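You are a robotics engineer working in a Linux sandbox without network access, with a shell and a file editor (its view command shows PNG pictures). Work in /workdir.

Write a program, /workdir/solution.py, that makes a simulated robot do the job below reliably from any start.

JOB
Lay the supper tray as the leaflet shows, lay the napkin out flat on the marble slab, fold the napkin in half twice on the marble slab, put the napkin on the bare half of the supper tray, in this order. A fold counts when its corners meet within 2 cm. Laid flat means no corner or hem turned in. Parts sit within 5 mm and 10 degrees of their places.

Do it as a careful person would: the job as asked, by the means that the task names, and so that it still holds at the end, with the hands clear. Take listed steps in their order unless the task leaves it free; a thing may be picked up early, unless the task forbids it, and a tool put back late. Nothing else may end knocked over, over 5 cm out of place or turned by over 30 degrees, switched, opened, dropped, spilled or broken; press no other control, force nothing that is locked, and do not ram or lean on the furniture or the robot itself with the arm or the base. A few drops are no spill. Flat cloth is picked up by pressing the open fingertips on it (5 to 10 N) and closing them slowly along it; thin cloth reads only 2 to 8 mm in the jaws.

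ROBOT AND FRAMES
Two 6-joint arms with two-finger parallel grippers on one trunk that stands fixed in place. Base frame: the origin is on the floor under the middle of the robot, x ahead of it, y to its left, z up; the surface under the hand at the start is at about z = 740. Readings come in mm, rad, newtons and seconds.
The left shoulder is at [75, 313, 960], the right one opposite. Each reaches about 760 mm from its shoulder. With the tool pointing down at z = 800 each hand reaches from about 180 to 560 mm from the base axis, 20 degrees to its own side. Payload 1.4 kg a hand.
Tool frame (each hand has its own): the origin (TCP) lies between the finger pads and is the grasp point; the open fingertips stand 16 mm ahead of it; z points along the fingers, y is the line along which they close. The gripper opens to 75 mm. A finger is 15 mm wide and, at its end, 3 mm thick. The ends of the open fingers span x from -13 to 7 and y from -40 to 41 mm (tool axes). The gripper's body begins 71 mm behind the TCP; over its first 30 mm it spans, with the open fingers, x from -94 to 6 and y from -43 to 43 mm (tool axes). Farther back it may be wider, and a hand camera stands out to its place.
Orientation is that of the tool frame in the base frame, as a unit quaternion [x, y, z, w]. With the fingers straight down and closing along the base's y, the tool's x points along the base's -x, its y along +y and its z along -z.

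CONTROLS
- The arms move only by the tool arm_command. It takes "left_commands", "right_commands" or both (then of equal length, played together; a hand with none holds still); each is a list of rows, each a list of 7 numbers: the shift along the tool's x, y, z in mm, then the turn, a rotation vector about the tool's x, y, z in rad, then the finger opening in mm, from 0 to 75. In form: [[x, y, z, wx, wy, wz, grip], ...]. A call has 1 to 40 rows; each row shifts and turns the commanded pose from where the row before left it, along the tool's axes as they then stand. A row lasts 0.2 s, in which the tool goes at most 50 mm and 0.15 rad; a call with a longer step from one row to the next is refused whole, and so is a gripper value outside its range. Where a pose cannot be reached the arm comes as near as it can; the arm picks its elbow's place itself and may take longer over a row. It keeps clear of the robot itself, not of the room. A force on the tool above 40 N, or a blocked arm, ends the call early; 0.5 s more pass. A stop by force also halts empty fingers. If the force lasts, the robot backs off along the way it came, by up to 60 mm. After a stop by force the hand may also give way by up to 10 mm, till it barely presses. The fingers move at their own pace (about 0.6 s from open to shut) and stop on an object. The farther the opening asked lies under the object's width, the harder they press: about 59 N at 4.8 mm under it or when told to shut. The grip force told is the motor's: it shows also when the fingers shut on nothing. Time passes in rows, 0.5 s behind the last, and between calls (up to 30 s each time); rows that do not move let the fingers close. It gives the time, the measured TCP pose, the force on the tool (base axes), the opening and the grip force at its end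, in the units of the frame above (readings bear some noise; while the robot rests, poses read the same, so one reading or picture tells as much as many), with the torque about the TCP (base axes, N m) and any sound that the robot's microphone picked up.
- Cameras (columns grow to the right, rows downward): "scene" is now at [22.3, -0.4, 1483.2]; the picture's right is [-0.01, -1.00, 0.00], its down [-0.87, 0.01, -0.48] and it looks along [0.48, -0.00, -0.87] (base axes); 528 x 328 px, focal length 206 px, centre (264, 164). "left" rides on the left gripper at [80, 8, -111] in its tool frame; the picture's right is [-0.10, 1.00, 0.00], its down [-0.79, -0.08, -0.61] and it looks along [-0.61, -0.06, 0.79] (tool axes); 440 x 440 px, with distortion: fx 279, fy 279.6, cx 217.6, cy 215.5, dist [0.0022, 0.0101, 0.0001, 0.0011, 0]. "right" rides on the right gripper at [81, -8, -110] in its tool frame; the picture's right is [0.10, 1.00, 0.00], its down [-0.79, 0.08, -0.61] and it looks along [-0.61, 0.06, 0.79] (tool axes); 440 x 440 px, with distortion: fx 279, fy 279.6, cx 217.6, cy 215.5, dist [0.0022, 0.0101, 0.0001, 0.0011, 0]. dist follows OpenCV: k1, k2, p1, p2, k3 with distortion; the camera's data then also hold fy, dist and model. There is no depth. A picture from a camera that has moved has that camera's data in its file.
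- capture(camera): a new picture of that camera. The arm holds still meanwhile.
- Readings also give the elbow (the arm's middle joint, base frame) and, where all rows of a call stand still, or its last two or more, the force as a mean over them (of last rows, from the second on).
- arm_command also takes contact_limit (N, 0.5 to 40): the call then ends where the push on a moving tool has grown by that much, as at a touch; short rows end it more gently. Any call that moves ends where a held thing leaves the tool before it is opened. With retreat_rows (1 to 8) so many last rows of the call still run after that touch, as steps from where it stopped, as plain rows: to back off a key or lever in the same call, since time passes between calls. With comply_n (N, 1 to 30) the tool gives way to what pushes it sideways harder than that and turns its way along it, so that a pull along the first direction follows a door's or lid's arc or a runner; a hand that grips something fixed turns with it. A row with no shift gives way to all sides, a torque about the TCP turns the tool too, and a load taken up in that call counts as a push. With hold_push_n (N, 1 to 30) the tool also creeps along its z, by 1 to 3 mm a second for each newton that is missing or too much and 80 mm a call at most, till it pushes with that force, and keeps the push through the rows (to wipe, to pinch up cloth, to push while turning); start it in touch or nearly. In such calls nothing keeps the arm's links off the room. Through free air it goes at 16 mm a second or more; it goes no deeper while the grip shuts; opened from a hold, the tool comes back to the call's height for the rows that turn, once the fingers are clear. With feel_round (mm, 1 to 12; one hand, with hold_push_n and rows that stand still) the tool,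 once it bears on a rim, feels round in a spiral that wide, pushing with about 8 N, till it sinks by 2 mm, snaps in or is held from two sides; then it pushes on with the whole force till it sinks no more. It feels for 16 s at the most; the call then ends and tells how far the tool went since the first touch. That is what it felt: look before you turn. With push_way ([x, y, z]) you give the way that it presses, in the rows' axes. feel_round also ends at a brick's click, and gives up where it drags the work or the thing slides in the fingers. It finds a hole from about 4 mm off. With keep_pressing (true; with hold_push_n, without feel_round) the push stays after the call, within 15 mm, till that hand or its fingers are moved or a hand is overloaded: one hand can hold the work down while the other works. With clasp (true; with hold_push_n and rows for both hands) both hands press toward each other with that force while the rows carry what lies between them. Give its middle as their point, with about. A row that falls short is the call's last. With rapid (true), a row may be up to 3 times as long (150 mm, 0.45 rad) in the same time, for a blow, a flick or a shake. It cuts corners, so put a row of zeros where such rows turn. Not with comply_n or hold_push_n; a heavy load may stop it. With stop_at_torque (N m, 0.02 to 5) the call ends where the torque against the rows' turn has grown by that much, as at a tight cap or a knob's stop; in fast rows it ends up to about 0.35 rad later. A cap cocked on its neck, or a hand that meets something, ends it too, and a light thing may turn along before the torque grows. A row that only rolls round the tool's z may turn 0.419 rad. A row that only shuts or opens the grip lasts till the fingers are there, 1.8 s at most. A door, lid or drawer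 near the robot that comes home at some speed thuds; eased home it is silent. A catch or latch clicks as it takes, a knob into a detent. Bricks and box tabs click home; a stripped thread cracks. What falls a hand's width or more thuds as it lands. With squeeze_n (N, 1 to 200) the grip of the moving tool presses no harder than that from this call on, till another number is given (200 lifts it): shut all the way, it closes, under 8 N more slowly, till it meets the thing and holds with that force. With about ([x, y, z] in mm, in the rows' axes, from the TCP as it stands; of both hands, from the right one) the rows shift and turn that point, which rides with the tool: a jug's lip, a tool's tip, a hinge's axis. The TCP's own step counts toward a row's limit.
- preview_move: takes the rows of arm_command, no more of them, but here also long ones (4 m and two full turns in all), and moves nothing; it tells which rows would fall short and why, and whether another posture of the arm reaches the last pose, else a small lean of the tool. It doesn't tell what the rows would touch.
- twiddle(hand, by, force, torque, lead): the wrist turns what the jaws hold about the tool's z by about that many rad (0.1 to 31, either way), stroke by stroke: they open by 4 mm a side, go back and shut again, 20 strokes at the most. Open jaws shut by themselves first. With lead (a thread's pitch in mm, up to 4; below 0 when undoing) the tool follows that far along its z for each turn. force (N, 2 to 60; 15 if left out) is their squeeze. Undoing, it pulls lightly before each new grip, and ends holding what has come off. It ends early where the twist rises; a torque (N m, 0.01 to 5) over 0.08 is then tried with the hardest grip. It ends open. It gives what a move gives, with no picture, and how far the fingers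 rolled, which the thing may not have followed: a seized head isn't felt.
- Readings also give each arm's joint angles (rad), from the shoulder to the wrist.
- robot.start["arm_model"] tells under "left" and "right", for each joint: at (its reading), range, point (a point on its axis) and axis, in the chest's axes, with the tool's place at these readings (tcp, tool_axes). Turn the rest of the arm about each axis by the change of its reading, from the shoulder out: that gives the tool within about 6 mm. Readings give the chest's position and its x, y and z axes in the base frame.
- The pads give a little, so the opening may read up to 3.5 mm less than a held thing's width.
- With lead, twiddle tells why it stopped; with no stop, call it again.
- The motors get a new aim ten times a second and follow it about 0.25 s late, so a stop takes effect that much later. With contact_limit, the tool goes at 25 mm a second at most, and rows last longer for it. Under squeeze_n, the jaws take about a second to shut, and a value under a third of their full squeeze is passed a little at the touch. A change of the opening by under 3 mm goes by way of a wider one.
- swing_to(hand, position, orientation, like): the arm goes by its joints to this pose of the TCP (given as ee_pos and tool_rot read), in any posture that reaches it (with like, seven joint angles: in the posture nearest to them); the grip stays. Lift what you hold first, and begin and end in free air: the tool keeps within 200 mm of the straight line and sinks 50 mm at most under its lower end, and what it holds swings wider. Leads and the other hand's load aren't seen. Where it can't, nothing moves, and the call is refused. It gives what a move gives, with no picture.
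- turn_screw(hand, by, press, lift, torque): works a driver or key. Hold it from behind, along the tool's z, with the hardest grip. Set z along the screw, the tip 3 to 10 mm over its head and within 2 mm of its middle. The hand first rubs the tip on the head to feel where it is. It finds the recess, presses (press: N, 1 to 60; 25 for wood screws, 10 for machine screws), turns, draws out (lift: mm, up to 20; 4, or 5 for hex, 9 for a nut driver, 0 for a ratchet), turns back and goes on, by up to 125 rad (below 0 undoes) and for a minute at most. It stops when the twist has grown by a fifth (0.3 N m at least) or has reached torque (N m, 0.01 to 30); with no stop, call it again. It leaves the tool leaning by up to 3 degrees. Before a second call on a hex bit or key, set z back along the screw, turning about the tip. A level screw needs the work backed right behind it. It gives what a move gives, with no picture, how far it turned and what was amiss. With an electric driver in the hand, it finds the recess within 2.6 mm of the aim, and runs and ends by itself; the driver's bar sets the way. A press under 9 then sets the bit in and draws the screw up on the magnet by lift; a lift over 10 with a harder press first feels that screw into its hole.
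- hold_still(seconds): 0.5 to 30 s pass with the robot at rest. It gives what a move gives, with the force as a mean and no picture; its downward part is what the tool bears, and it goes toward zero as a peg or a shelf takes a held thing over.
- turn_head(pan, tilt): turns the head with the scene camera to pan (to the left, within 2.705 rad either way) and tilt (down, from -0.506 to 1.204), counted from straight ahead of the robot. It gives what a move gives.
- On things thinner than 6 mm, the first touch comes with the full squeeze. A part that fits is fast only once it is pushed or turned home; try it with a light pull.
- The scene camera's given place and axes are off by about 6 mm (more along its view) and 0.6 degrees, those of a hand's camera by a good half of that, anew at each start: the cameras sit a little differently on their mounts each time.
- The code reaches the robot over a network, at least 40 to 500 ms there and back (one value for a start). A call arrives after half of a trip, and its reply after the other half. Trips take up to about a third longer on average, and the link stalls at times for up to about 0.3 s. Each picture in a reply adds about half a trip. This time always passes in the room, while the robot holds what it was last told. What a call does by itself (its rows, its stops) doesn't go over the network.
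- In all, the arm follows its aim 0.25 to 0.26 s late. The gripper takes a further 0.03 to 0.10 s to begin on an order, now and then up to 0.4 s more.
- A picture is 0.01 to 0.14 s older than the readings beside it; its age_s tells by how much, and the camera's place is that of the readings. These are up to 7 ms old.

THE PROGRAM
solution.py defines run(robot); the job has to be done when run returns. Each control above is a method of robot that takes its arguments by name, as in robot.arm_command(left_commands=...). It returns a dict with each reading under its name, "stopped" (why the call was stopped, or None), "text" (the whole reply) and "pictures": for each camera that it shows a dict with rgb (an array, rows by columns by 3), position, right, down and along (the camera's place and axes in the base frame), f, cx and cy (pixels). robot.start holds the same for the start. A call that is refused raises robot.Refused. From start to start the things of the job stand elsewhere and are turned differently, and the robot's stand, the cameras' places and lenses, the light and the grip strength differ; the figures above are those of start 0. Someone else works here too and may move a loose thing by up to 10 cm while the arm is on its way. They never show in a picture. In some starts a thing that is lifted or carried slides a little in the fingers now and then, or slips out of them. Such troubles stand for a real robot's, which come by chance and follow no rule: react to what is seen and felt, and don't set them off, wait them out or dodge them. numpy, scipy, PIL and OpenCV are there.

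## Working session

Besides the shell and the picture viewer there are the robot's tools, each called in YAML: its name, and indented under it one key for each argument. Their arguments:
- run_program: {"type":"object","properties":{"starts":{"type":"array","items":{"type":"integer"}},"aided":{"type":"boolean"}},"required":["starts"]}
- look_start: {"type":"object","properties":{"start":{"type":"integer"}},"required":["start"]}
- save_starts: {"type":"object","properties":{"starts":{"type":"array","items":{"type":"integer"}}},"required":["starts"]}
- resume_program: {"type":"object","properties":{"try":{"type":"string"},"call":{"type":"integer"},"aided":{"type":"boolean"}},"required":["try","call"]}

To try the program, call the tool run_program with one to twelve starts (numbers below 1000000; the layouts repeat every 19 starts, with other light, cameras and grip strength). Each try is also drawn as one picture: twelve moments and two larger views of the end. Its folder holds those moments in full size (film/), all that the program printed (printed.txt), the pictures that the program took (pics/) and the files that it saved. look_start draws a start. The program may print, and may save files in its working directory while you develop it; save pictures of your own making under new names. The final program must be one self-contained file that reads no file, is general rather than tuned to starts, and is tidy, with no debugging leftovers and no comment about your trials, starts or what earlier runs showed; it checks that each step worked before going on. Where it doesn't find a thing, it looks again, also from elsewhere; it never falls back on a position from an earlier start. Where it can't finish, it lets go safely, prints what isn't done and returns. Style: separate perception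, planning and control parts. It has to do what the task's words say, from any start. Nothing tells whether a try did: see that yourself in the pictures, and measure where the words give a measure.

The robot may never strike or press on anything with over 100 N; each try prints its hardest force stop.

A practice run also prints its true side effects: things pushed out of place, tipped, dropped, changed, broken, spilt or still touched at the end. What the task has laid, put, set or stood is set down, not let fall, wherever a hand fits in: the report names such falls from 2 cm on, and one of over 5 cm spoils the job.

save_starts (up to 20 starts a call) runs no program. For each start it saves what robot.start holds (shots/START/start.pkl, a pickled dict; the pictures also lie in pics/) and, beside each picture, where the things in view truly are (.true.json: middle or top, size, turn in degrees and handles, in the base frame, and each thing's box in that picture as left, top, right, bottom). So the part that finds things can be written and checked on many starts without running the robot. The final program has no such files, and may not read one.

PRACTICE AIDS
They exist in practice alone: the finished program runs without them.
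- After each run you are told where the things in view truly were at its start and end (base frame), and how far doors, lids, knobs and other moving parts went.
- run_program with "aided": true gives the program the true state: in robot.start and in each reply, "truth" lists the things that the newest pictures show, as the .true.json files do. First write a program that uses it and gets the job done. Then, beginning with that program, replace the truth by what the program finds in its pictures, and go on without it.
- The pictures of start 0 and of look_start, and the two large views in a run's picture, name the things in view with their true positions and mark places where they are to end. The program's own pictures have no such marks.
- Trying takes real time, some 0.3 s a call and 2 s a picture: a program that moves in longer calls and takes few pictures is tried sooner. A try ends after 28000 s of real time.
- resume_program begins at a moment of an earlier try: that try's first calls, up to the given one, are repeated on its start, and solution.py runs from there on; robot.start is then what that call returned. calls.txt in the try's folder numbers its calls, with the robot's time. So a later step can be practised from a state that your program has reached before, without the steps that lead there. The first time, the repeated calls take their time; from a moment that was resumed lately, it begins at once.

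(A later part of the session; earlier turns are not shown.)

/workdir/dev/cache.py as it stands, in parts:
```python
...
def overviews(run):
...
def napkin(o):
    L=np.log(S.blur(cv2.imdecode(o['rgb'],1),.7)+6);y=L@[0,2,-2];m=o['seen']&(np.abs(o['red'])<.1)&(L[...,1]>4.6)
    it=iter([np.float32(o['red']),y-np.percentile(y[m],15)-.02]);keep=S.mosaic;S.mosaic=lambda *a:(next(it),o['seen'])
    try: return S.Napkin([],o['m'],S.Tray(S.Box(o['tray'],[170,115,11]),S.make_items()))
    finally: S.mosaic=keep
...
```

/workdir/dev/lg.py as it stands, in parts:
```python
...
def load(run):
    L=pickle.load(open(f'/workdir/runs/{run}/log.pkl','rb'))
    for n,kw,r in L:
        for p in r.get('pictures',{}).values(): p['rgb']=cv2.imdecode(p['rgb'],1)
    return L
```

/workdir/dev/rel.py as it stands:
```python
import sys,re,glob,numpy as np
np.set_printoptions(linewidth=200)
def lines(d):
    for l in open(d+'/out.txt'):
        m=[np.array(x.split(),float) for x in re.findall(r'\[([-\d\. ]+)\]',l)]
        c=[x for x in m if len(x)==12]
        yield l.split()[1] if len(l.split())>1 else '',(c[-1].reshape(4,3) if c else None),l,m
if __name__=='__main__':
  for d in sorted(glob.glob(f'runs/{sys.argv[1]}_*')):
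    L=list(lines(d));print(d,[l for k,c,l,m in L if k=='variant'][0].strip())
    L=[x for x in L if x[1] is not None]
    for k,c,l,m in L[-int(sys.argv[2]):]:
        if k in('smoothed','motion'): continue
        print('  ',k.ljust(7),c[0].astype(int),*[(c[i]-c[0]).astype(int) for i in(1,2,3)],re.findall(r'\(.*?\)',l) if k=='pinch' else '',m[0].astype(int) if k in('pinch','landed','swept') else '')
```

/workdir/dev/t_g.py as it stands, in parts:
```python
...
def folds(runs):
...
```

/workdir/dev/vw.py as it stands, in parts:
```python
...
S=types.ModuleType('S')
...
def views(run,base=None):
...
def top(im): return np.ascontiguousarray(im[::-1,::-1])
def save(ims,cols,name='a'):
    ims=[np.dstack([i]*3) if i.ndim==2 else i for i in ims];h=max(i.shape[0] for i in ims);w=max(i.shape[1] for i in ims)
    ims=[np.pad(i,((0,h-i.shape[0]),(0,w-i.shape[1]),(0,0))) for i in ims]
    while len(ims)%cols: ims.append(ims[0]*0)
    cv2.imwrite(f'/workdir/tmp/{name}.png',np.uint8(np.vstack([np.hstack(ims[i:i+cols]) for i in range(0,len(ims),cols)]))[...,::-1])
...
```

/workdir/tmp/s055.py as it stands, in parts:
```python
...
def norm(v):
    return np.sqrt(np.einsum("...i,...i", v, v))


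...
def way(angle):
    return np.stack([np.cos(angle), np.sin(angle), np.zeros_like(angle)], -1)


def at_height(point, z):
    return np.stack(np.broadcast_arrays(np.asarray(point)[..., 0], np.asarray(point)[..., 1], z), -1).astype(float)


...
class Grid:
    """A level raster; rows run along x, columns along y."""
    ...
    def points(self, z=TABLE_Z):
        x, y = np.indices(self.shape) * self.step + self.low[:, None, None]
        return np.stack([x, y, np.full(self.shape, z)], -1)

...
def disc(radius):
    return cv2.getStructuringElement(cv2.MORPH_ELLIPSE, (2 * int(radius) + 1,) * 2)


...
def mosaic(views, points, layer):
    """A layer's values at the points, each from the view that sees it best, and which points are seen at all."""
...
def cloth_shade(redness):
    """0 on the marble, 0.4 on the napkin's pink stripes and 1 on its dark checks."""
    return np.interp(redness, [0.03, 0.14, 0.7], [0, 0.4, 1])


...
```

View /workdir/tmp/b.png

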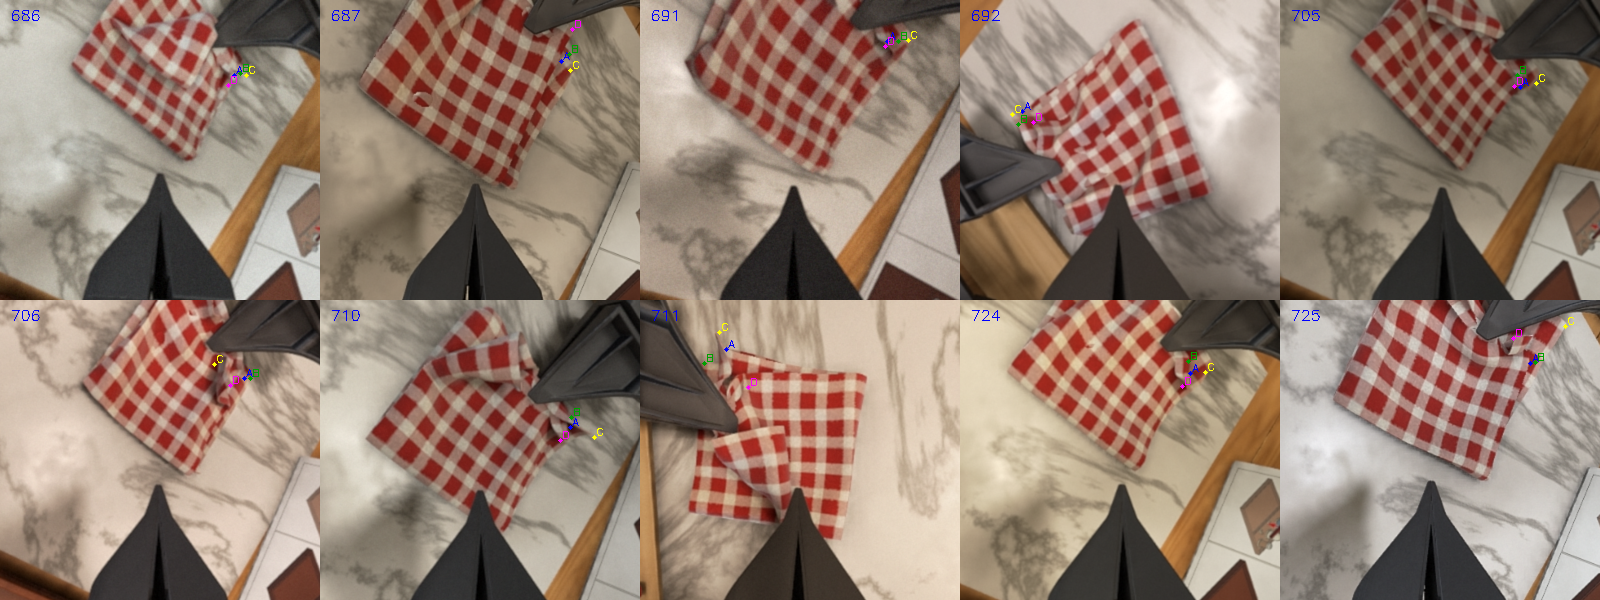

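View /workdir/tmp/a.png

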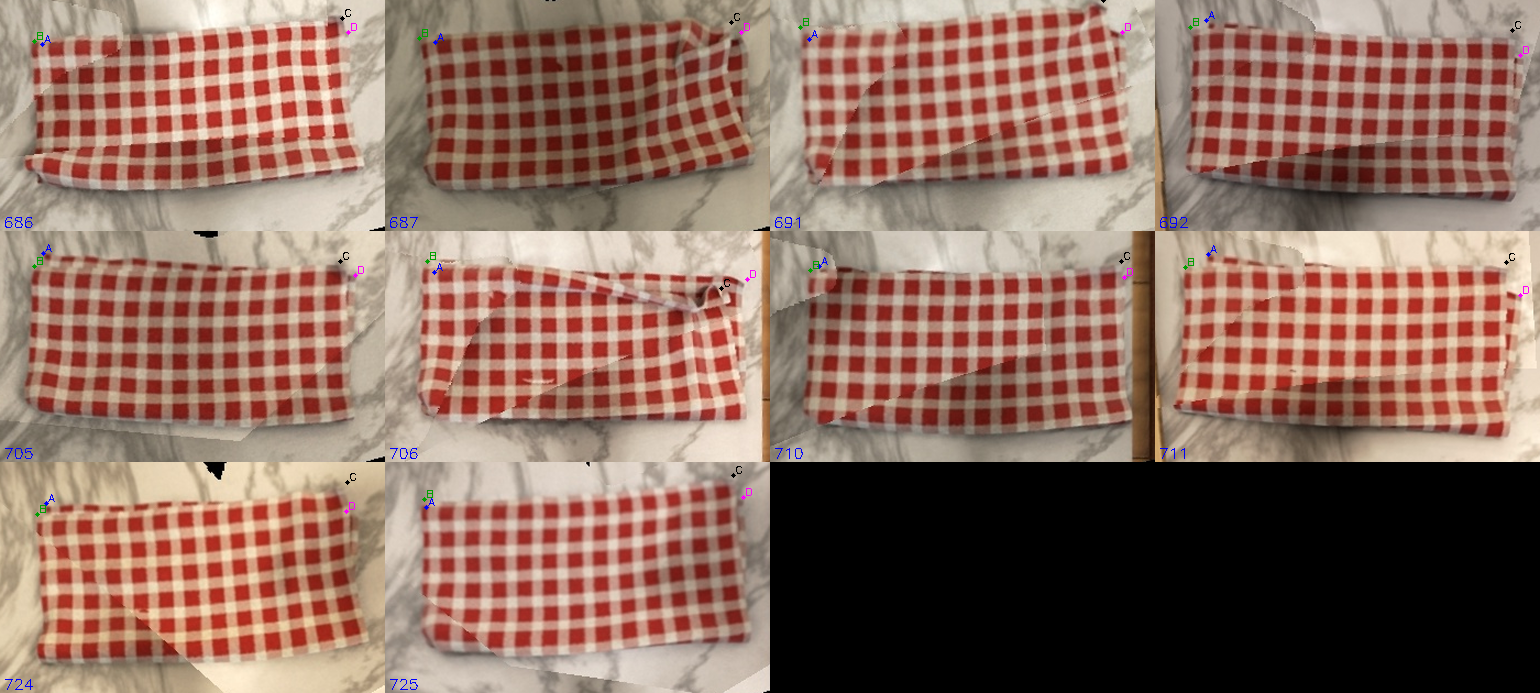

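```bash
cd /workdir; cat > dev/t_z.py <<'E'
import sys,glob,re,numpy as np
sys.path.insert(0,'/workdir/dev')
from rel import lines
f=lambda v:'('+','.join(str(int(x)) for x in v)+')'
for n in sys.argv[1:]:
  for d in sorted(glob.glob(f'/workdir/runs/{n}_*')):
    I=None;o=d[14:17]+' '+d[23:]
    for k,c,l,m in lines(d):
        if c is not None: C=c
        if k=='STAGE' and 'flat' in l and I is None: I=np.argsort(np.arctan2(*(C-C.mean(0))[:,1::-1].T)%(2*np.pi));o+=' '+''.join(map(str,I))
        if k=='STAGE': o+=' '+l.split()[2][:5]+f(C[I,2])
    print(o)
E
python3 dev/t_z.py 054 055; cd dev; python3 sv.py 055 fold2,ironed,tray 110 110 1.1 6
```

```text
054 610 0123 flat(6,16,1,24) fold1(2,1,10,8) fold2(1,1,23,14) irone(1,1,6,5) tray(9,9,13,15)
054 611 0123 flat(5,16,1,16) fold1(2,3,16,11) fold2(1,2,9,10) irone(1,2,1,4) even(1,2,1,14) tray(9,10,9,17)
054 615 0123 flat(10,13,1,15) fold1(3,1,5,4) fold2(1,1,15,11) irone(1,1,8,6) tray(9,9,17,13)
054 616 0123 flat(7,9,7,14) fold1(1,3,8,8) fold2(1,4,18,19) irone(1,1,1,1) tray(9,9,9,9) tray(9,9,9,9) tray(9,9,9,9) tray(9,9,9,9)
054 629 0123 flat(7,15,1,21) fold1(1,1,15,8) fold2(1,1,3,9) irone(1,1,1,4) tray(9,9,9,13)
054 634 0123 flat(13,1,1,13) fold1(6,14,16,9) fold2(1,10,20,14) irone(1,10,15,13) even(1,11,18,11) tray(10,20,23,17)
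054 635 0123 flat(11,18,4,11) fold1(3,2,6,4) fold2(2,1,8,6) irone(2,2,9,5) irone(2,2,8,5) irone(2,1,8,5)
054 653 0123 flat(3,16,17,19) fold1(1,1,13,7) fold2(1,1,13,12) irone(1,1,8,9) tray(9,9,16,15)
054 654 0123 flat(13,11,9,10) fold1(1,2,6,6) fold1(9,2,8,10) fold2(7,3,30,7) irone(5,2,9,1) irone(4,2,8,1) irone(4,2,12,1)
054 672 0123 flat(12,12,6,17) fold1(4,4,12,5) fold2(1,2,12,9) irone(1,2,1,3) tray(11,11,23,16)
054 673 0123 flat(6,16,1,15) fold1(1,1,10,8) fold2(1,1,1,2) irone(1,1,14,14)
055 686 0123 flat(5,17,1,10) fold1(1,1,17,6) fold2(1,1,1,20) irone(1,1,1,7) even(1,1,1,6) tray(9,10,9,12)
055 687 0123 flat(11,15,1,19) fold1(2,1,6,14) fold2(1,1,6,3) irone(1,1,1,3) even(1,1,1,3) even(1,1,1,3) even(1,1,1,3) tray(9,9,9,15)
055 691 0123 flat(1,14,1,18) fold1(1,1,18,8) fold2(1,1,3,23) irone(1,1,3,17) tray(9,9,9,27)
055 692 0123 flat(10,16,1,19) fold1(1,1,10,5) fold2(1,1,2,12) irone(1,1,2,7) even(1,1,2,13) even(1,1,3,11) tray(9,9,10,20)
055 705 0123 flat(3,15,1,17) fold1(2,1,18,9) fold2(1,1,1,23) irone(2,1,1,19) tray(10,9,9,24)
055 706 0123 flat(8,15,1,11) fold1(2,1,19,11) fold2(3,1,6,24) irone(3,1,8,9) tray(11,9,18,25)
055 710 0123 flat(4,12,1,6) fold1(1,1,16,6) fold2(1,1,4,26) irone(1,1,1,20) tray(9,9,10,29)
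055 711 0123 flat(10,16,1,7) fold1(1,1,15,9) fold2(1,1,1,23) irone(1,1,1,15) even(1,1,1,15) even(1,1,1,17) even(1,1,1,15) tray(9,9,9,23)
055 724 0123 flat(1,6,1,19) fold1(1,1,18,8) fold2(1,2,1,9) irone(1,2,1,5) tray(9,10,9,12)
055 725 0123 flat(7,18,1,22) fold1(2,2,18,9) fold2(1,1,1,6) irone(1,1,1,6) tray(9,9,9,16)
```

View /workdir/tmp/a.png

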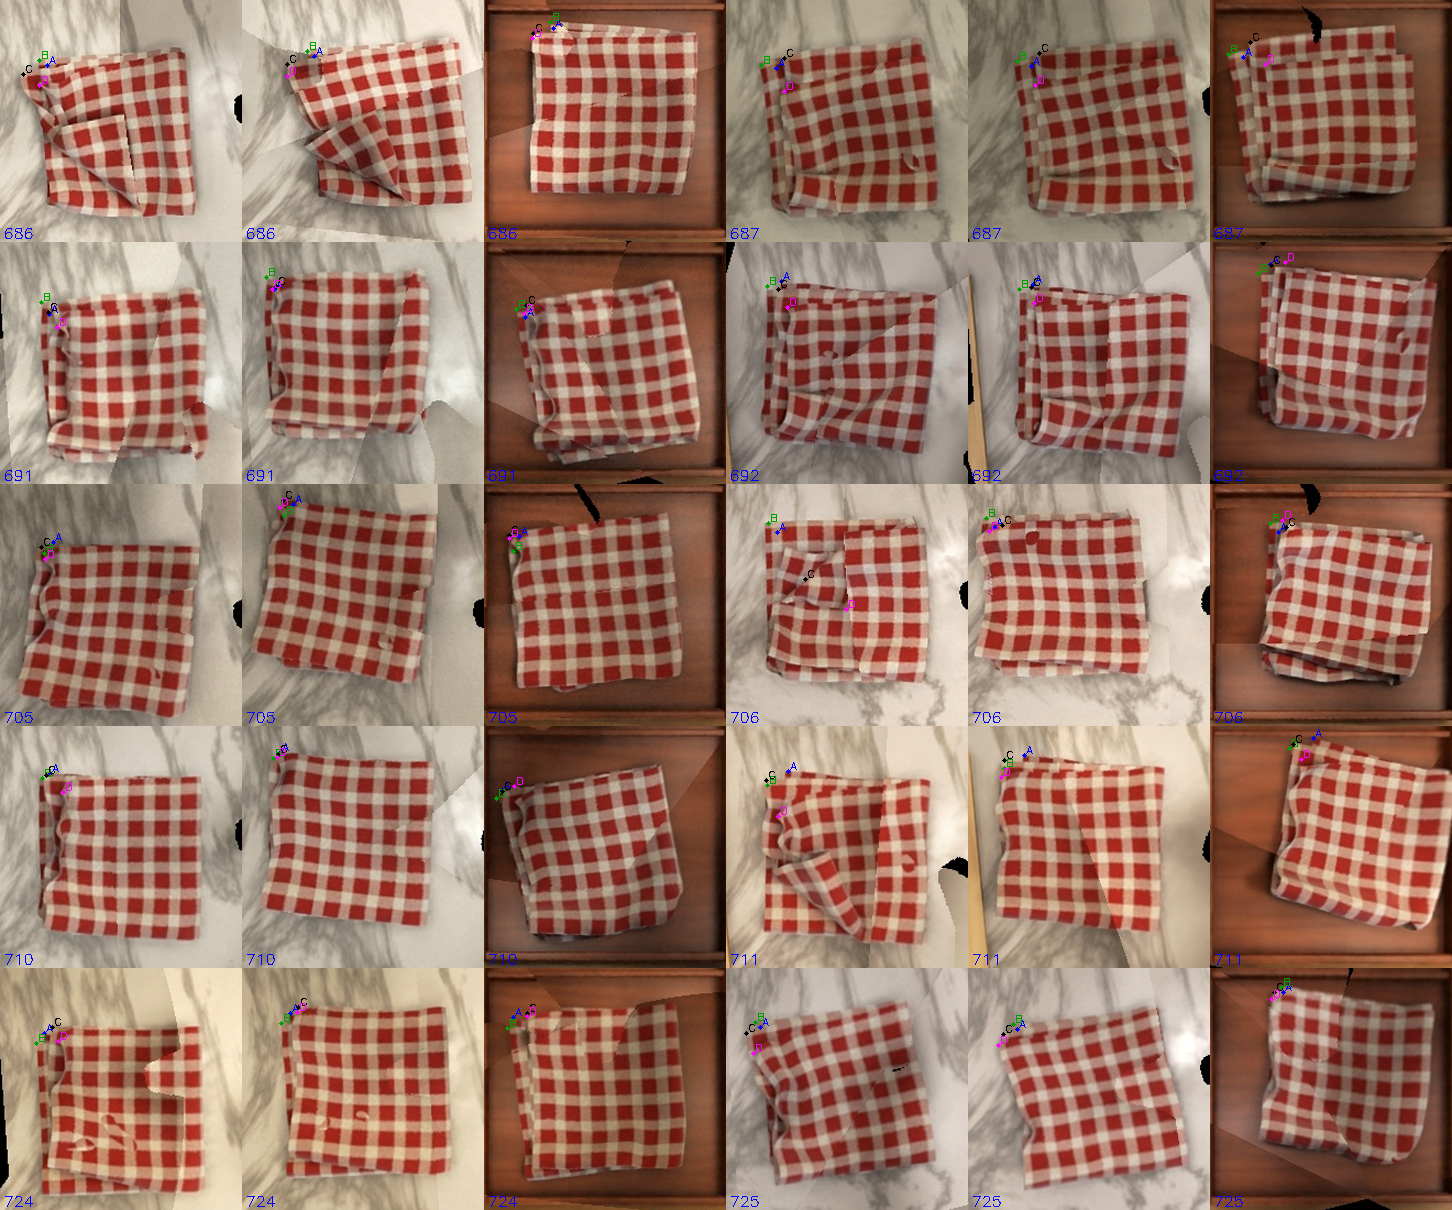

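```bash
cd /workdir; cat dev/t_g.py dev/t_j.py; python3 dev/t_j.py 054 055; grep -n -A22 "STAGE flat" runs/055_start711/out.txt
```

```text
import sys,glob,re,numpy as np
sys.path.insert(0,'/workdir/dev')
from rel import lines
f=lambda v:''.join(f'{x:4.0f}' for x in v)
def folds(runs):
 for n in runs:
  for d in sorted(glob.glob(f'/workdir/runs/{n}_*')):
    I=None;e={'d':d}
    try:
     for k,c,l,m in lines(d):
        if c is not None: C=c
        if k=='STAGE' and 'flat' in l and I is None: I=np.argsort(np.arctan2(*(C-C.mean(0))[:,1::-1].T)%(2*np.pi));e['flat']=C[I];continue
        if I is None: continue
        c=C[I]
        if k=='LOOK' and 'landed' not in e: e['flat']=c
        if k=='pinch': e['p']=[[float(v) for v in x.split(',')] for x in re.findall(r'\((.*?)\)',l)];e.pop('w1',0)
        if k=='watch': k='w2' if 'w1' in e else 'w1'
        if k in('pinch','w1','w2','landed'): e[k]=c,[x for x in m if len(x)==6][0].reshape(2,3),int(l.split()[0]),float(l.split()[-1])
        if k in('opened','risen','smoothed'): e[k]=c
        if k=='LOOK': e['top']=float(l.split()[-1])-740;e['sides']=m[0]
        if k=='STAGE' and 'fold1' in l: e['end']=c;break
    except IndexError: continue
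    if 'end' in e and 'w2' in e: yield e
if __name__=='__main__':
  R=[]
  for e in folds(sys.argv[1:]):
    d=e['d']
    for h,(a,b) in enumerate(((1,0),(2,3))):
        s=np.array([1,1-2*h,1]);g=lambda k:(e[k][0][a]-e[k][1][h])*s
        ee=(e['end'][a]-e['end'][b])[0];tf=(e['landed'][1][h]-e['landed'][0][b])[0]
        R.append((h,ee-tf,f"{d[14:17]}{d[23:]:>4} {'LR'[h]} {f(np.array(e['p'][h])*[10,1,1])} z{e['flat'][a][2]:3.0f}|{f(((e['flat'][a]-e['pinch'][1][h])*s)[:2])}|{f([(e['pinch'][0][b]-e['pinch'][1][h])[0],(e['w1'][0][b]-e['w1'][1][h])[0],e['w1'][1][h][2]])}|{f(g('w1'))}|{f(g('landed'))}|{f([tf,ee,ee-tf,e['top'],e['sides'][2-2*h]])}"))
  print('            op yaw tilt     |flat-tip|F0  F1  z   | w1 corner  | landed     | tf   e stored top side')
  for r in sorted(R): print(r[2])
import sys;sys.path.insert(0,'/workdir/dev')
from t_g import *
R=[]
for e in folds(sys.argv[1:]):
    if 'risen' not in e: continue
    d=e['d']
    for h,(a,b) in enumerate(((1,0),(2,3))):
        st=[e['landed'][0],e['opened'],e['risen'],e['end']]
        top=np.diff([s[a][0] for s in st]);bot=np.diff([s[b][0] for s in st])
        ee=(e['end'][a]-e['end'][b])[0];tf=(e['landed'][1][h]-e['landed'][0][b])[0]
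        R.append((h,ee-tf,f"{d[14:17]}{d[23:]:>4} {'LR'[h]} tilt{e['p'][h][2]:3.0f} tipz{e['landed'][1][h][2]:3.0f} c-t{(st[0][a]-e['landed'][1][h])[0]:3.0f}| top{f(top)} | bot{f(bot)} | z{f([s[a][2] for s in st])} | {f([tf,ee,ee-tf])}"))
for r in sorted(R): print(r[2])
055 692 L tilt  0 tipz 20 c-t  7| top  12   0   4 | bot   2   0   8 | z  35   3   3   1 |  -19  -6  13
054 616 L tilt  0 tipz 20 c-t  4| top  14   0  -5 | bot   1   0  -2 | z  34   2   2   3 |  -20  -6  14
055 711 L tilt  0 tipz 16 c-t  9| top  11   0  -4 | bot   1   0  -1 | z  28   1   1   1 |  -28 -12  16
054 654 L tilt  0 tipz 22 c-t  6| top  18   0   3 | bot   3   0   6 | z  36   1   1   2 |  -25  -7  18
055 724 L tilt  0 tipz 19 c-t  8| top  12   0  -6 | bot   0   0  -4 | z  30   6   6   1 |  -28 -10  18
054 634 L tilt  0 tipz 26 c-t  0| top  16   0  22 | bot   0   0  19 | z  26  17  17  14 |  -25  -6  19
055 687 L tilt  0 tipz 18 c-t  5| top  19   0  -2 | bot   0   0   3 | z  34   4   4   1 |  -15   4  19
055 710 L tilt  0 tipz 18 c-t  5| top  17   0  -5 | bot   1   0  -3 | z  33   1   1   1 |  -23  -4  19
054 629 L tilt  0 tipz 20 c-t  7| top  15   0 -10 | bot   1   0  -9 | z  33   1   1   1 |  -22  -2  20
054 673 L tilt  5 tipz 20 c-t  9| top  13   0   4 | bot   0   0   6 | z  38   1   1   1 |  -27  -7  20
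054 672 L tilt  0 tipz 21 c-t  7| top  17   0   3 | bot   1   0   3 | z  35   5   5   4 |  -18   5  23
054 653 L tilt -4 tipz 19 c-t  4| top  20   0   5 | bot   0   0   5 | z  31   1   1   1 |  -20   4  24
054 611 L tilt  0 tipz 19 c-t  7| top  20   0  -4 | bot   0   0  -4 | z  36   4   4   3 |  -25   2  27
055 706 L tilt  0 tipz 18 c-t  6| top  22   0   0 | bot   1   0   0 | z  34   1   1   1 |  -17  10  27
054 610 L tilt  0 tipz 18 c-t 10| top  28   0  -5 | bot   8   0  -3 | z  33   3   3   1 |  -35  -7  28
055 686 L tilt  0 tipz 18 c-t 10| top  20   0  -2 | bot   1   0  -1 | z  34   1   1   1 |  -25   3  28
055 705 L tilt  0 tipz 20 c-t 11| top  20   0   1 | bot   0   0   3 | z  37   4   4   1 |  -40 -11  29
055 725 L tilt  0 tipz 19 c-t  7| top  24   0  -4 | bot   0   0  -4 | z  36   4   4   2 |  -24   7  31
054 615 L tilt  0 tipz 19 c-t 11| top  24  -2   3 | bot   1   0  -1 | z  39  18   1   1 |  -21  15  36
055 691 L tilt  0 tipz 18 c-t  8| top  26   0   5 | bot   0   0   2 | z  38   1   1   1 |  -26  11  37
055 706 R tilt  9 tipz 21 c-t  0| top  -7  -4  16 | bot   1   0  -3 | z  19  13   4  19 |  -20 -13   7
054 673 R tilt  5 tipz 19 c-t  0| top  21   0   1 | bot   0   0   0 | z  25  13  13  10 |  -23  -1  22
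054 610 R tilt  4 tipz 13 c-t  3| top  22   0   1 | bot   4   0  -2 | z   9  12  12  10 |  -28  -4  24
054 634 R tilt  4 tipz 18 c-t  3| top  24   0   2 | bot   0   0   2 | z  28  18  17  16 |  -21   6  27
054 653 R tilt  5 tipz 18 c-t  4| top  19   0   5 | bot   2   0  -1 | z  19  23  23  13 |  -24   3  27
055 710 R tilt  4 tipz 22 c-t  2| top   8   0  19 | bot   0   0   2 | z  20  21  21  16 |  -19   8  27
055 724 R tilt  6 tipz 17 c-t  5| top  17   0  16 | bot   3   0   7 | z  19  30  30  18 |   -9  19  28
054 611 R tilt  4 tipz 16 c-t  1| top  25   1  -1 | bot   1   2  -6 | z  15  17  16  16 |  -21   8  29
054 616 R tilt 15 tipz 16 c-t  3| top  28   0  -7 | bot   1   0  -9 | z  25  14  14   8 |  -28   4  32
054 654 R tilt 10 tipz 17 c-t  2| top  30   0  -8 | bot   1   0  -9 | z  28   8   8   6 |  -27   5  32
054 672 R tilt  4 tipz 23 c-t  2| top  23   8   2 | bot   3   3  -3 | z  21  30  23  12 |  -18  14  32
055 705 R tilt  4 tipz 16 c-t  5| top  26   0   2 | bot   2   0  -1 | z  16  23  23  18 |  -26   6  32
055 725 R tilt  5 tipz 20 c-t  1| top   3   6  29 | bot   2   0   3 | z  18  31  34  18 |  -21  13  34
055 686 R tilt  5 tipz 17 c-t  5| top  20   0  15 | bot   0   0   4 | z  14  19  19  17 |  -31   5  36
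055 692 R tilt 10 tipz 21 c-t  2| top  24   0  12 | bot   2   0  -2 | z  20  24  24  10 |  -19  19  38
055 687 R tilt  9 tipz  7 c-t -2| top  23   0  21 | bot   3   0   0 | z   9  12  12   6 |  -24  15  39
055 691 R tilt  5 tipz 23 c-t  4| top  42   0  -1 | bot   7   0  -1 | z  23  21  22  18 |  -17  22  39
054 629 R tilt  3 tipz 24 c-t  5| top  39   0   1 | bot   7   0  -4 | z  20  18  18  15 |  -29  13  42
054 615 R tilt 10 tipz 13 c-t  1| top  32   7   6 | bot   0  -1   2 | z  14  18  17   5 |  -28  17  45
055 711 R tilt 10 tipz 20 c-t  1| top  29   0   9 | bot   0   0 -10 | z  19  21  21  15 |  -24  25  49
19:112 STAGE flat
20-121 pinch [(1.7, -90, 0), (2.2, 86, 10)] [265 258  13 258   8  12] [523 271  10 266 276  29 260  -2  14 513 -15   7] 0.91 769.0
21-124 watch [-4  6  0  0] [261 266  92 268  -1  93] [468 265  10 269 283 106 268 -10  93 458 -18   8] 0.7 848.0
22-127 watch [-4  4  2  0] [419 274  51 399   9  50] [476 264   9 427 292  63 401  -3  50 451 -16   8] 0.5 805.0
23-134 landed [455 275  16 427   9  20] [[-33, 3, -89], [1, 17, 90]] [483 265  10 464 292  28 428  -3  19 451 -15   8] 0.49 774.0
24-135 opened [484 267   6 475 291   1 457   6  21 451 -15   8] 0.52 761.0
25-136 risen [484 267   6 475 291   1 457   6  21 451 -15   8] 0.52 761.0
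26-145 smoothed [483 267   1 471 288   1 466   1  15 441 -15   9] 0.51 757.0
27-150 LOOK 0.51 [145 308 139 294] 75  [483 267   1 471 288   1 466   1  15 441 -15   9] 0.51 757.0
28-150 STAGE fold1
29-156 pinch [(2.5, -5, 0)] [399  22  11] [483 256   1 470 276   1 454   7  44 433   7  10] 0.46 784.0
30-158 watch [ 0 -5] [401 101  85] [482 256   2 469 275   1 466  88 113 436  88  84] 0.35 853.0
31-160 watch [ 0 -3] [408 207  49] [482 256   2 469 275   1 475 217  67 441 197  58] 0.26 810.0
32-166 peek [-29.   8. 250.] [411 240  26] [482 256   2 469 275   1 477 252  43 443 230  37] 0.25 786.0
33-166 landed [411 240  26] [[-2, -87, -4]] [482 256   2 469 275   1 477 252  43 443 230  37] 0.25 786.0
34-167 opened [482 256   1 469 275   1 473 276   1 439 264  23] 0.26 784.0
35-168 risen [482 256   1 469 275   1 473 276   1 439 264  23] 0.26 786.0
36-174 LOOK 0.25 [147 149 144 141] 31  [482 256   1 469 275   1 473 276   1 439 264  23] 0.26 786.0
37-174 STAGE fold2
38-179 smoothed [480 255   1 467 274   1 472 274   1 449 269  19] 0.26 774.0
39-185 smoothed [492 275   1 480 294   1 487 294   1 469 295  15] 0.26 770.0
40-189 LOOK 0.25 [145 148 148 142] 43  [492 275   1 480 294   1 487 294   1 469 295  15] 0.26 770.0
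41-189 STAGE ironed True
```

```bash
cd /workdir; cat > dev/t_pk2.py <<'E'
from cache import *
from t_g import folds
ims=[]
for e in list(folds([sys.argv[1]]))[:int(sys.argv[3])]:
    r=e['d'].split('/')[-1];V=views(r);c=e[sys.argv[2]][2]
    for h,(a,b) in enumerate(((1,0),(2,3))):
        im=V[c-1+h].rgb.copy();cv2.putText(im,f"{r[9:]} e{(e['end'][a]-e['end'][b])[0]:.0f}",(5,20),0,.6,(0,0,255),2);ims.append(im[:330,20:420])
save(ims,4)
E
cd dev; python3 t_pk2.py 055 w2 8
```

```text
(no output)
```

View /workdir/tmp/a.png

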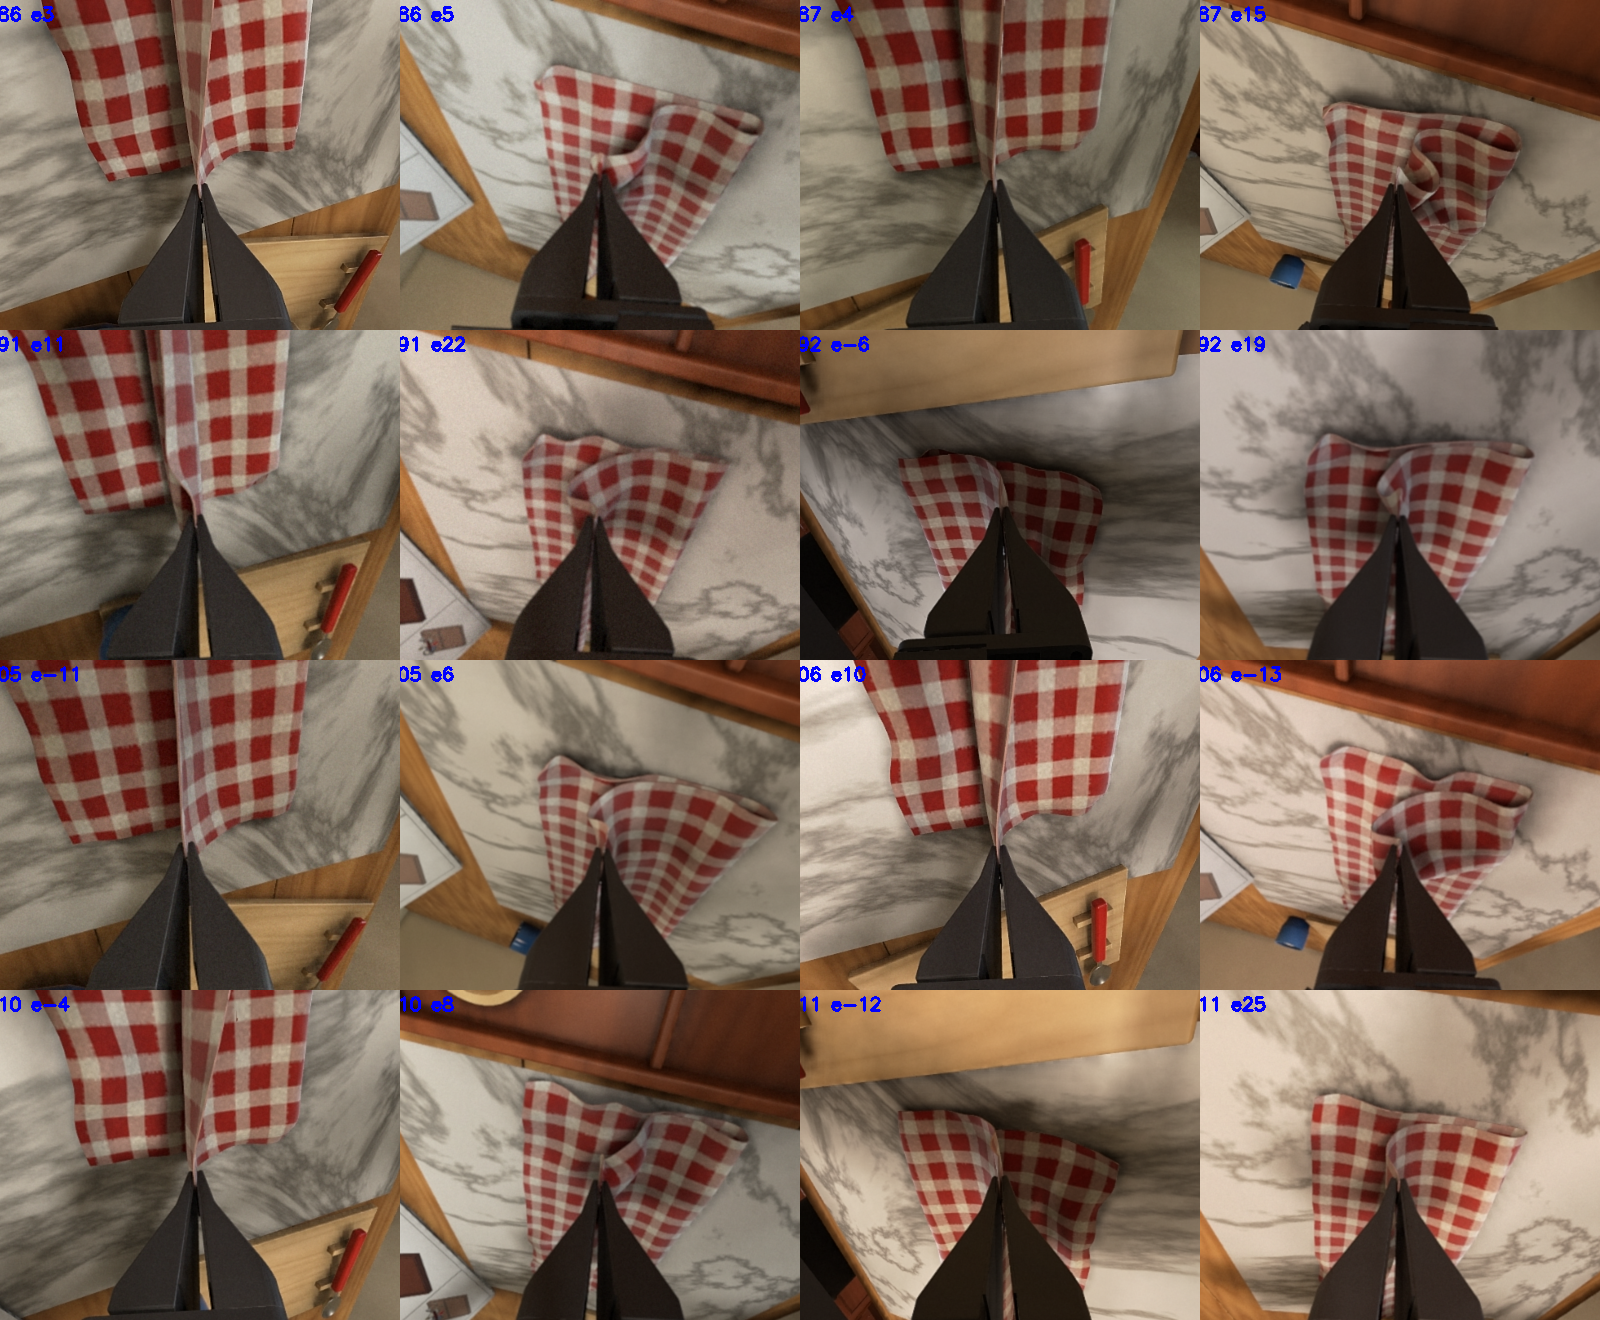

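```bash
cd /workdir; sed -n 1,110p dev/p1_views.py; cat dev/t_rw.py
```

```text
# ======================================================================================
# Perception: pictures and calibration
# ======================================================================================

class Grid:
    """A level raster; rows run along x, columns along y."""

    def __init__(self, low, high, step=1.0):
        self.low, self.step = np.asarray(low, float)[:2], step
        self.shape = tuple(np.ceil((np.asarray(high)[:2] - self.low) / step).astype(int))

    def points(self, z=TABLE_Z):
        x, y = np.indices(self.shape) * self.step + self.low[:, None, None]
        return np.stack([x, y, np.full(self.shape, z)], -1)

    def place(self, pixels):
        return np.asarray(pixels, float)[..., ::-1] * self.step + self.low

    def pixel(self, places):
        return ((np.asarray(places)[..., :2] - self.low) / self.step)[..., ::-1]


def sample(image, pixels, outside=0):
    """The image's values at pixels of any shape."""
    flat = np.asarray(pixels, np.float32).reshape(-1, 2)
    padded = np.resize(flat, (len(flat) // 512 + 1, 512, 2))
    values = cv2.remap(image, padded, None, cv2.INTER_LINEAR, borderValue=(outside,) * 4)
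    return values.reshape(-1, *image.shape[2:])[:len(flat)].reshape(np.shape(pixels)[:-1] + image.shape[2:])


def disc(radius):
    return cv2.getStructuringElement(cv2.MORPH_ELLIPSE, (2 * int(radius) + 1,) * 2)


def blur(image, sigma):
    return cv2.GaussianBlur(np.asarray(image, np.float32), (0, 0), sigma)


class View:
    """A hand camera's picture and where it was taken from."""

    # warmth = log(R / B) and redness = log(R B / G^2) beside those of the marble, and the spread of each
    COLOURS = {"white": (0.04, -0.02, 0.13, 0.05), "pale": (0.44, -0.11, 0.09, 0.045), "wood": (0.77, -0.16, 0.1, 0.05),
               "tray": (0.8, 0.18, 0.14, 0.055), "brown": (1.3, 0, 0.19, 0.12), "red": (1.25, 0.9, 0.3, 0.2),
               "gold": (1.55, -0.95, 0.35, 0.22), "blue": (-0.75, 0.05, 0.3, 0.15)}

    def __init__(self, picture, model, q, opening):
        self.rgb = np.ascontiguousarray(picture["rgb"])
        self.matrix = np.array([[picture["f"], 0, picture["cx"]],
                                [0, picture.get("fy", picture["f"]), picture["cy"]], [0, 0, 1]])
        self.dist = np.array(picture.get("dist", np.zeros(5)), float)
        self.model, self.q, self.opening = model, q, opening
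        self.slack = np.zeros(6)
        self.locate()
        logs = np.log(blur(self.rgb, 0.7) + 6)
        self.warmth, self.redness = logs @ np.float32([1, 0, -1]), logs @ np.float32([1, -2, 1])

    def locate(self):
        self.tool = self.model.pose(self.q + self.slack)
        self.place, self.axes = self.model.camera(self.q + self.slack)

    def shift(self, offset):
        self.place, self.tool = self.place + offset, (self.tool[0] + offset, self.tool[1])

    def project(self, points):
        return self.pixels((np.asarray(points) - self.place) @ self.axes)

    def pixels(self, local):
        depth = np.maximum(local[..., 2], 1.0)
        x, y = local[..., 0] / depth, local[..., 1] / depth
        k1, k2, p1, p2 = self.dist[:4]
        r2 = x * x + y * y
        near = r2 < 4
        radial = 1 + near * (k1 * r2 + k2 * r2 * r2)
        u = x * radial + near * (2 * p1 * x * y + p2 * (r2 + 2 * x * x))
        v = y * radial + near * (p1 * (r2 + 2 * y * y) + 2 * p2 * x * y)
        return np.stack([u, v], -1) * self.matrix.diagonal()[:2] + self.matrix[:2, 2]

    def local_rays(self, pixels):
        flat = cv2.undistortPoints(np.array(pixels, float).reshape(-1, 1, 2), self.matrix, self.dist)
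        return np.c_[flat.reshape(-1, 2), np.ones(len(flat))].reshape(np.shape(pixels)[:-1] + (3,))

    def on_level(self, pixels, z=TABLE_Z):
        rays = self.local_rays(pixels) @ self.axes.T
        return self.place + rays * ((z - self.place[2]) / np.minimum(rays[..., 2:], -1e-3))

    @cached_property
    def shows(self):
        """For each colour, how likely each pixel is of it."""
        warmth, redness = self.warmth - self.model.white[0], self.redness - self.model.white[1]
        odds = np.float32([(1 + ((warmth - w) / dw) ** 2 / 4 + ((redness - r) / dr) ** 2 / 4) ** -3
                           for w, r, dw, dr in self.COLOURS.values()])
        shares = dict(zip(self.COLOURS, odds / odds.sum(0)))
        lit = np.clip(blur(self.rgb[..., 1], 0.7) / 30 - 1, 0, 1)
        shares["blue"] += 0.5 * (1 - lit) * shares["white"]
        shares["white"] *= lit
        shares["glossy"] = shares["white"] + 0.6 * shares["pale"] + 0.3 * shares["wood"]     # it mirrors the wood
        shares["brown"] += shares["tray"] * np.clip(1 - 3 * cv2.blur(shares["tray"], (91, 91)), 0, 0.8)    # unless it is the tray
        return shares

    @cached_property
    def clear(self):
        return self.free(4)

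    def free(self, margin=2):
        """1 where the picture shows something else than the own gripper."""
        mask = np.zeros(self.rgb.shape[:2], np.uint8)
        for hull in hand_hulls(self.opening):
# t_rw.py watch_no cam x0 y0 x1 y1 scale cols runs..
import sys;sys.path.insert(0,'/workdir/dev')
from vw import *
from rel import lines
w,cam=int(sys.argv[1]),sys.argv[2];x0,y0,x1,y1=map(int,sys.argv[3:7]);sc=float(sys.argv[7]);R=[]
for n in sys.argv[9:]:
  for d in sorted(glob.glob(f'/workdir/runs/{n}_*')):
    I=None;W=[];e=None
    for k,c,l,m in lines(d):
        if c is not None: C=c
        if k=='STAGE' and 'flat' in l and I is None: I=np.argsort(np.arctan2(*(C-C.mean(0))[:,1::-1].T)%(2*np.pi));continue
        if I is None: continue
        if k=='watch': W.append(int(l.split()[0]))
        if k=='STAGE' and 'fold1' in l: c=C[I];e=(c[2]-c[3])[0],(c[1]-c[0])[0];break
    if e is None or not __import__('os').path.exists(d+'/log.pkl'): continue
    L=[l for l in pickle.load(open(d+'/log.pkl','rb')) if not l[0].startswith('note')]
    p=[l for l in L[:W[w]+1] if cam in l[2]['pictures']][-1];im=cv2.imdecode(p[2]['pictures'][cam]['rgb'],1)[y0:y1,x0:x1]
    im=cv2.resize(im,None,fx=sc,fy=sc,interpolation=cv2.INTER_CUBIC);im=np.uint8(255*(im/255)**.75);cv2.putText(im,f'{d[23:]} R{e[0]:.0f} L{e[1]:.0f}',(3,16),0,.6,(0,255,0),2);R.append((e[0],len(R),im))
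save([r[2] for r in sorted(R)],int(sys.argv[8]))
```

```bash
cd /workdir; cat > dev/t_ph.py <<'E'
from cache import *
from t_g import folds
def data(ns):
    for e in folds(ns):
        r=e['d'].split('/')[-1];f=f'/workdir/tmp/ph_{r}.pkl'
        if not os.path.exists(e['d']+'/log.pkl'): continue
        if not os.path.exists(f):
            V=views(r);c=e['w2'][2];O=[o for o in overviews(r) if o['call']<e['pinch'][2]][-1];N=napkin(O);out=[]
            for h in(0,1):
                v=V[c-1+h];tip=v.tool[0]+v.tool[1]@S.TIPS;g=S.Grid(tip-140,tip+140);p=g.points(743)
                red,seen=S.mosaic([v],p,lambda v:v.redness);red=seen*(red-np.median(v.redness[(v.clear>0)&(np.abs(v.redness)<.12)]))
                out.append(dict(tip=tip,eye=v.place,red=np.float32(red),seen=seen,rgb=np.uint8(S.mosaic([v],p,lambda v:v.rgb)[0])))
            pickle.dump((out,N.weave.corners),open(f,'wb'))
        yield (r,e,*pickle.load(open(f,'rb')))
def phase(p,sh,at):
    # places of the check centres nearest to `at`, the turn and the strength
    sh=sh-sh.mean();sh=sh/np.linalg.norm(sh)/len(sh)**.5;res=[]
    for base in(0,np.pi/2):
        an=base+np.radians(np.arange(-14,14.1,1));W=S.way(an);z=sh@np.exp(2j*np.pi*(p-at)@W.T/23.3);k=np.abs(z).argmax();res.append((np.angle(z[k])/2/np.pi*23.3,np.degrees(an[k]-base),abs(z[k])))
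    return np.array(res)
if __name__=='__main__':
  ims=[];R=[];w=lambda x:(x+11.65)%23.3-11.65
  for r,e,out,cor in data(sys.argv[1:]):
    for h,(a,b) in enumerate(((1,0),(2,3))):
        o=out[h];tip=o['tip'];p=S.Grid(tip-140,tip+140).points(743)[:280,:280];red=o['red'][:280,:280];seen=o['seen'][:280,:280]
        cover=cv2.erode(cv2.morphologyEx(np.uint8(red>.3),cv2.MORPH_CLOSE,S.disc(14))&np.uint8(seen),S.disc(3))>0
        d=p-tip;inn=d[...,1]*(2*h-1);lat=(inn>-15)&(inn<85)
        low=cover&lat&(d[...,0]>12)&(d[...,0]<55);hi=cover&lat&(d[...,0]<-22)&(d[...,0]>-72)
        im=o['rgb'][:280,:280].copy();im[low|hi,2]=160
        if low.sum()<300 or hi.sum()<300: continue
        up=lambda z:o['eye']+(p-o['eye'])*(740+z-o['eye'][2])/(743-o['eye'][2])
        at=S.at_height(tip+[0,(2*h-1)*25,0],743);sh=S.cloth_shade(red)
        L=phase(up(4)[low],sh[low],at+[30,0,0]);T=phase(up(9)[hi],sh[hi],at-[45,0,0])
        far=30+L[0,0]+(cor[1,0]-11)*23.3;near=-45+T[0,0]-cor[0,0]*23.3
        ee=e['end'][a]-e['end'][b];px=w(near-far);py=w(T[1,0]-L[1,0])
        R.append((h,ee[0],f"{r[:3]} {r[9:]:>4} {'LR'[h]} true {ee[0]:4.0f}{ee[1]:4.0f} pred{px:4.0f}{py:4.0f} res{w(ee[0]-px):4.0f}{w(ee[1]-py):4.0f} | turn low{L[0,1]:4.0f}{L[1,1]:4.0f} top{T[0,1]:4.0f}{T[1,1]:4.0f} | str {L[0,2]:.2f} {L[1,2]:.2f} {T[0,2]:.2f} {T[1,2]:.2f}"))
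        im=top(im);cv2.putText(im,f"{r[9:]} {ee[0]:.0f} {ee[1]:.0f}",(5,20),0,.6,(0,0,255),2);ims.append((h,im))
  for x in sorted(R): print(x[2])
  save([i for h,i in ims[:30]],6)
E
cd dev; python3 t_ph.py 055 054
```

```text
055  711 L true  -12  21 pred   3  -5 res   8   2 | turn low  -8 -14 top   4   2 | str 0.45 0.38 0.40 0.44
055  705 L true  -11   9 pred   2   3 res  11   6 | turn low   3   3 top   8   9 | str 0.48 0.44 0.41 0.45
055  724 L true  -10   8 pred   3   3 res  10   5 | turn low   0   1 top   9   7 | str 0.45 0.45 0.39 0.46
054  610 L true   -7   5 pred  -5  -8 res  -2 -10 | turn low   4   2 top   5   2 | str 0.42 0.40 0.42 0.46
054  654 L true   -7  13 pred   5   7 res  11   6 | turn low  -2  -7 top   7   2 | str 0.42 0.33 0.37 0.39
054  616 L true   -6  10 pred   7   1 res  10   9 | turn low   2  -4 top   7   6 | str 0.42 0.39 0.40 0.41
054  634 L true   -6 -12 pred  -5 -11 res  -1  -1 | turn low  12  11 top  14  13 | str 0.46 0.41 0.44 0.43
055  692 L true   -6  15 pred -11  10 res   5   5 | turn low  -5  -2 top   5   1 | str 0.48 0.39 0.39 0.40
055  710 L true   -4   8 pred  -7   5 res   3   3 | turn low  -3  -3 top   0   3 | str 0.43 0.39 0.35 0.40
054  629 L true   -2   9 pred  -5  -5 res   3  -9 | turn low   1   0 top   8   4 | str 0.44 0.39 0.41 0.42
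054  611 L true    2   2 pred  -6  -9 res   8  11 | turn low  10   6 top  10   8 | str 0.44 0.42 0.42 0.46
055  686 L true    3   8 pred  -2  -3 res   5  11 | turn low   1   1 top   6   7 | str 0.46 0.41 0.41 0.43
054  653 L true    4   1 pred  -5   5 res   9  -4 | turn low  -2  -1 top   0   0 | str 0.46 0.44 0.29 0.35
055  687 L true    4  15 pred   1  -1 res   3  -8 | turn low   1   0 top   5  -1 | str 0.44 0.43 0.42 0.46
054  672 L true    5   1 pred  -1   3 res   6  -2 | turn low  -2  -1 top  -2  -6 | str 0.45 0.44 0.40 0.46
055  725 L true    7   2 pred  -5  -1 res -11   3 | turn low   4   1 top   7   7 | str 0.43 0.42 0.37 0.39
055  706 L true   10   7 pred  -0  -1 res  10   8 | turn low   0   0 top   3  -1 | str 0.46 0.39 0.41 0.45
055  691 L true   11   8 pred -11   1 res  -1   7 | turn low   4   2 top   3  -1 | str 0.46 0.44 0.41 0.46
054  615 L true   15  -8 pred -10  -4 res   2  -4 | turn low   4   2 top   1  -2 | str 0.44 0.41 0.43 0.40
055  706 R true  -13  25 pred  10 -12 res   1 -10 | turn low  -2  -9 top  14   1 | str 0.51 0.30 0.40 0.18
054  610 R true   -4  -2 pred  10   9 res   9 -11 | turn low   4   3 top   7   3 | str 0.46 0.31 0.44 0.29
054  653 R true    3   1 pred   1   2 res   2  -1 | turn low  -3  -4 top   0  -8 | str 0.48 0.40 0.46 0.42
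054  616 R true    4   2 pred  -7  -8 res  11  10 | turn low   3   4 top   6  -4 | str 0.49 0.36 0.49 0.40
054  654 R true    5   1 pred  -5  -3 res  10   4 | turn low  -2   1 top   4  -7 | str 0.51 0.42 0.48 0.41
055  686 R true    5   9 pred  10   1 res  -5   8 | turn low   3   0 top   8  -8 | str 0.50 0.44 0.46 0.32
054  634 R true    6  -7 pred  -3   4 res   9 -11 | turn low  12   7 top  14   3 | str 0.45 0.34 0.46 0.31
055  705 R true    6  16 pred  -2  -2 res   8  -5 | turn low   2   6 top   9  -4 | str 0.44 0.29 0.46 0.33
054  611 R true    8  -7 pred  -4   5 res -11  11 | turn low   8   8 top  11   4 | str 0.49 0.28 0.48 0.36
055  710 R true    8   6 pred   5  -1 res   3   7 | turn low  -5  -5 top   3  -9 | str 0.50 0.37 0.46 0.39
054  629 R true   13  12 pred  10  -3 res   3  -8 | turn low   3   3 top  14   4 | str 0.48 0.42 0.36 0.23
055  725 R true   13  12 pred   9  -2 res   4 -10 | turn low   2   1 top  10  -4 | str 0.47 0.35 0.46 0.38
054  672 R true   14   3 pred  -2   1 res  -7   2 | turn low  -4  -4 top  -2 -13 | str 0.47 0.42 0.48 0.41
055  687 R true   15   7 pred  -1  11 res  -8  -4 | turn low   1   4 top  14  -3 | str 0.49 0.35 0.28 0.30
054  615 R true   17   6 pred   7  -7 res  10 -10 | turn low   3   6 top   5  -9 | str 0.42 0.33 0.44 0.34
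055  692 R true   19  10 pred   7   5 res -11   5 | turn low  -4   1 top   4 -10 | str 0.50 0.38 0.47 0.44
055  724 R true   19   4 pred   1  -2 res  -5   6 | turn low   2   1 top   7  -8 | str 0.48 0.37 0.48 0.32
055  691 R true   22  20 pred  -2  -4 res   0   0 | turn low   2   1 top   8  -8 | str 0.47 0.27 0.48 0.39
055  711 R true   25  16 pred -10  10 res -11   6 | turn low  -6  -4 top   5 -10 | str 0.49 0.43 0.45 0.45
```

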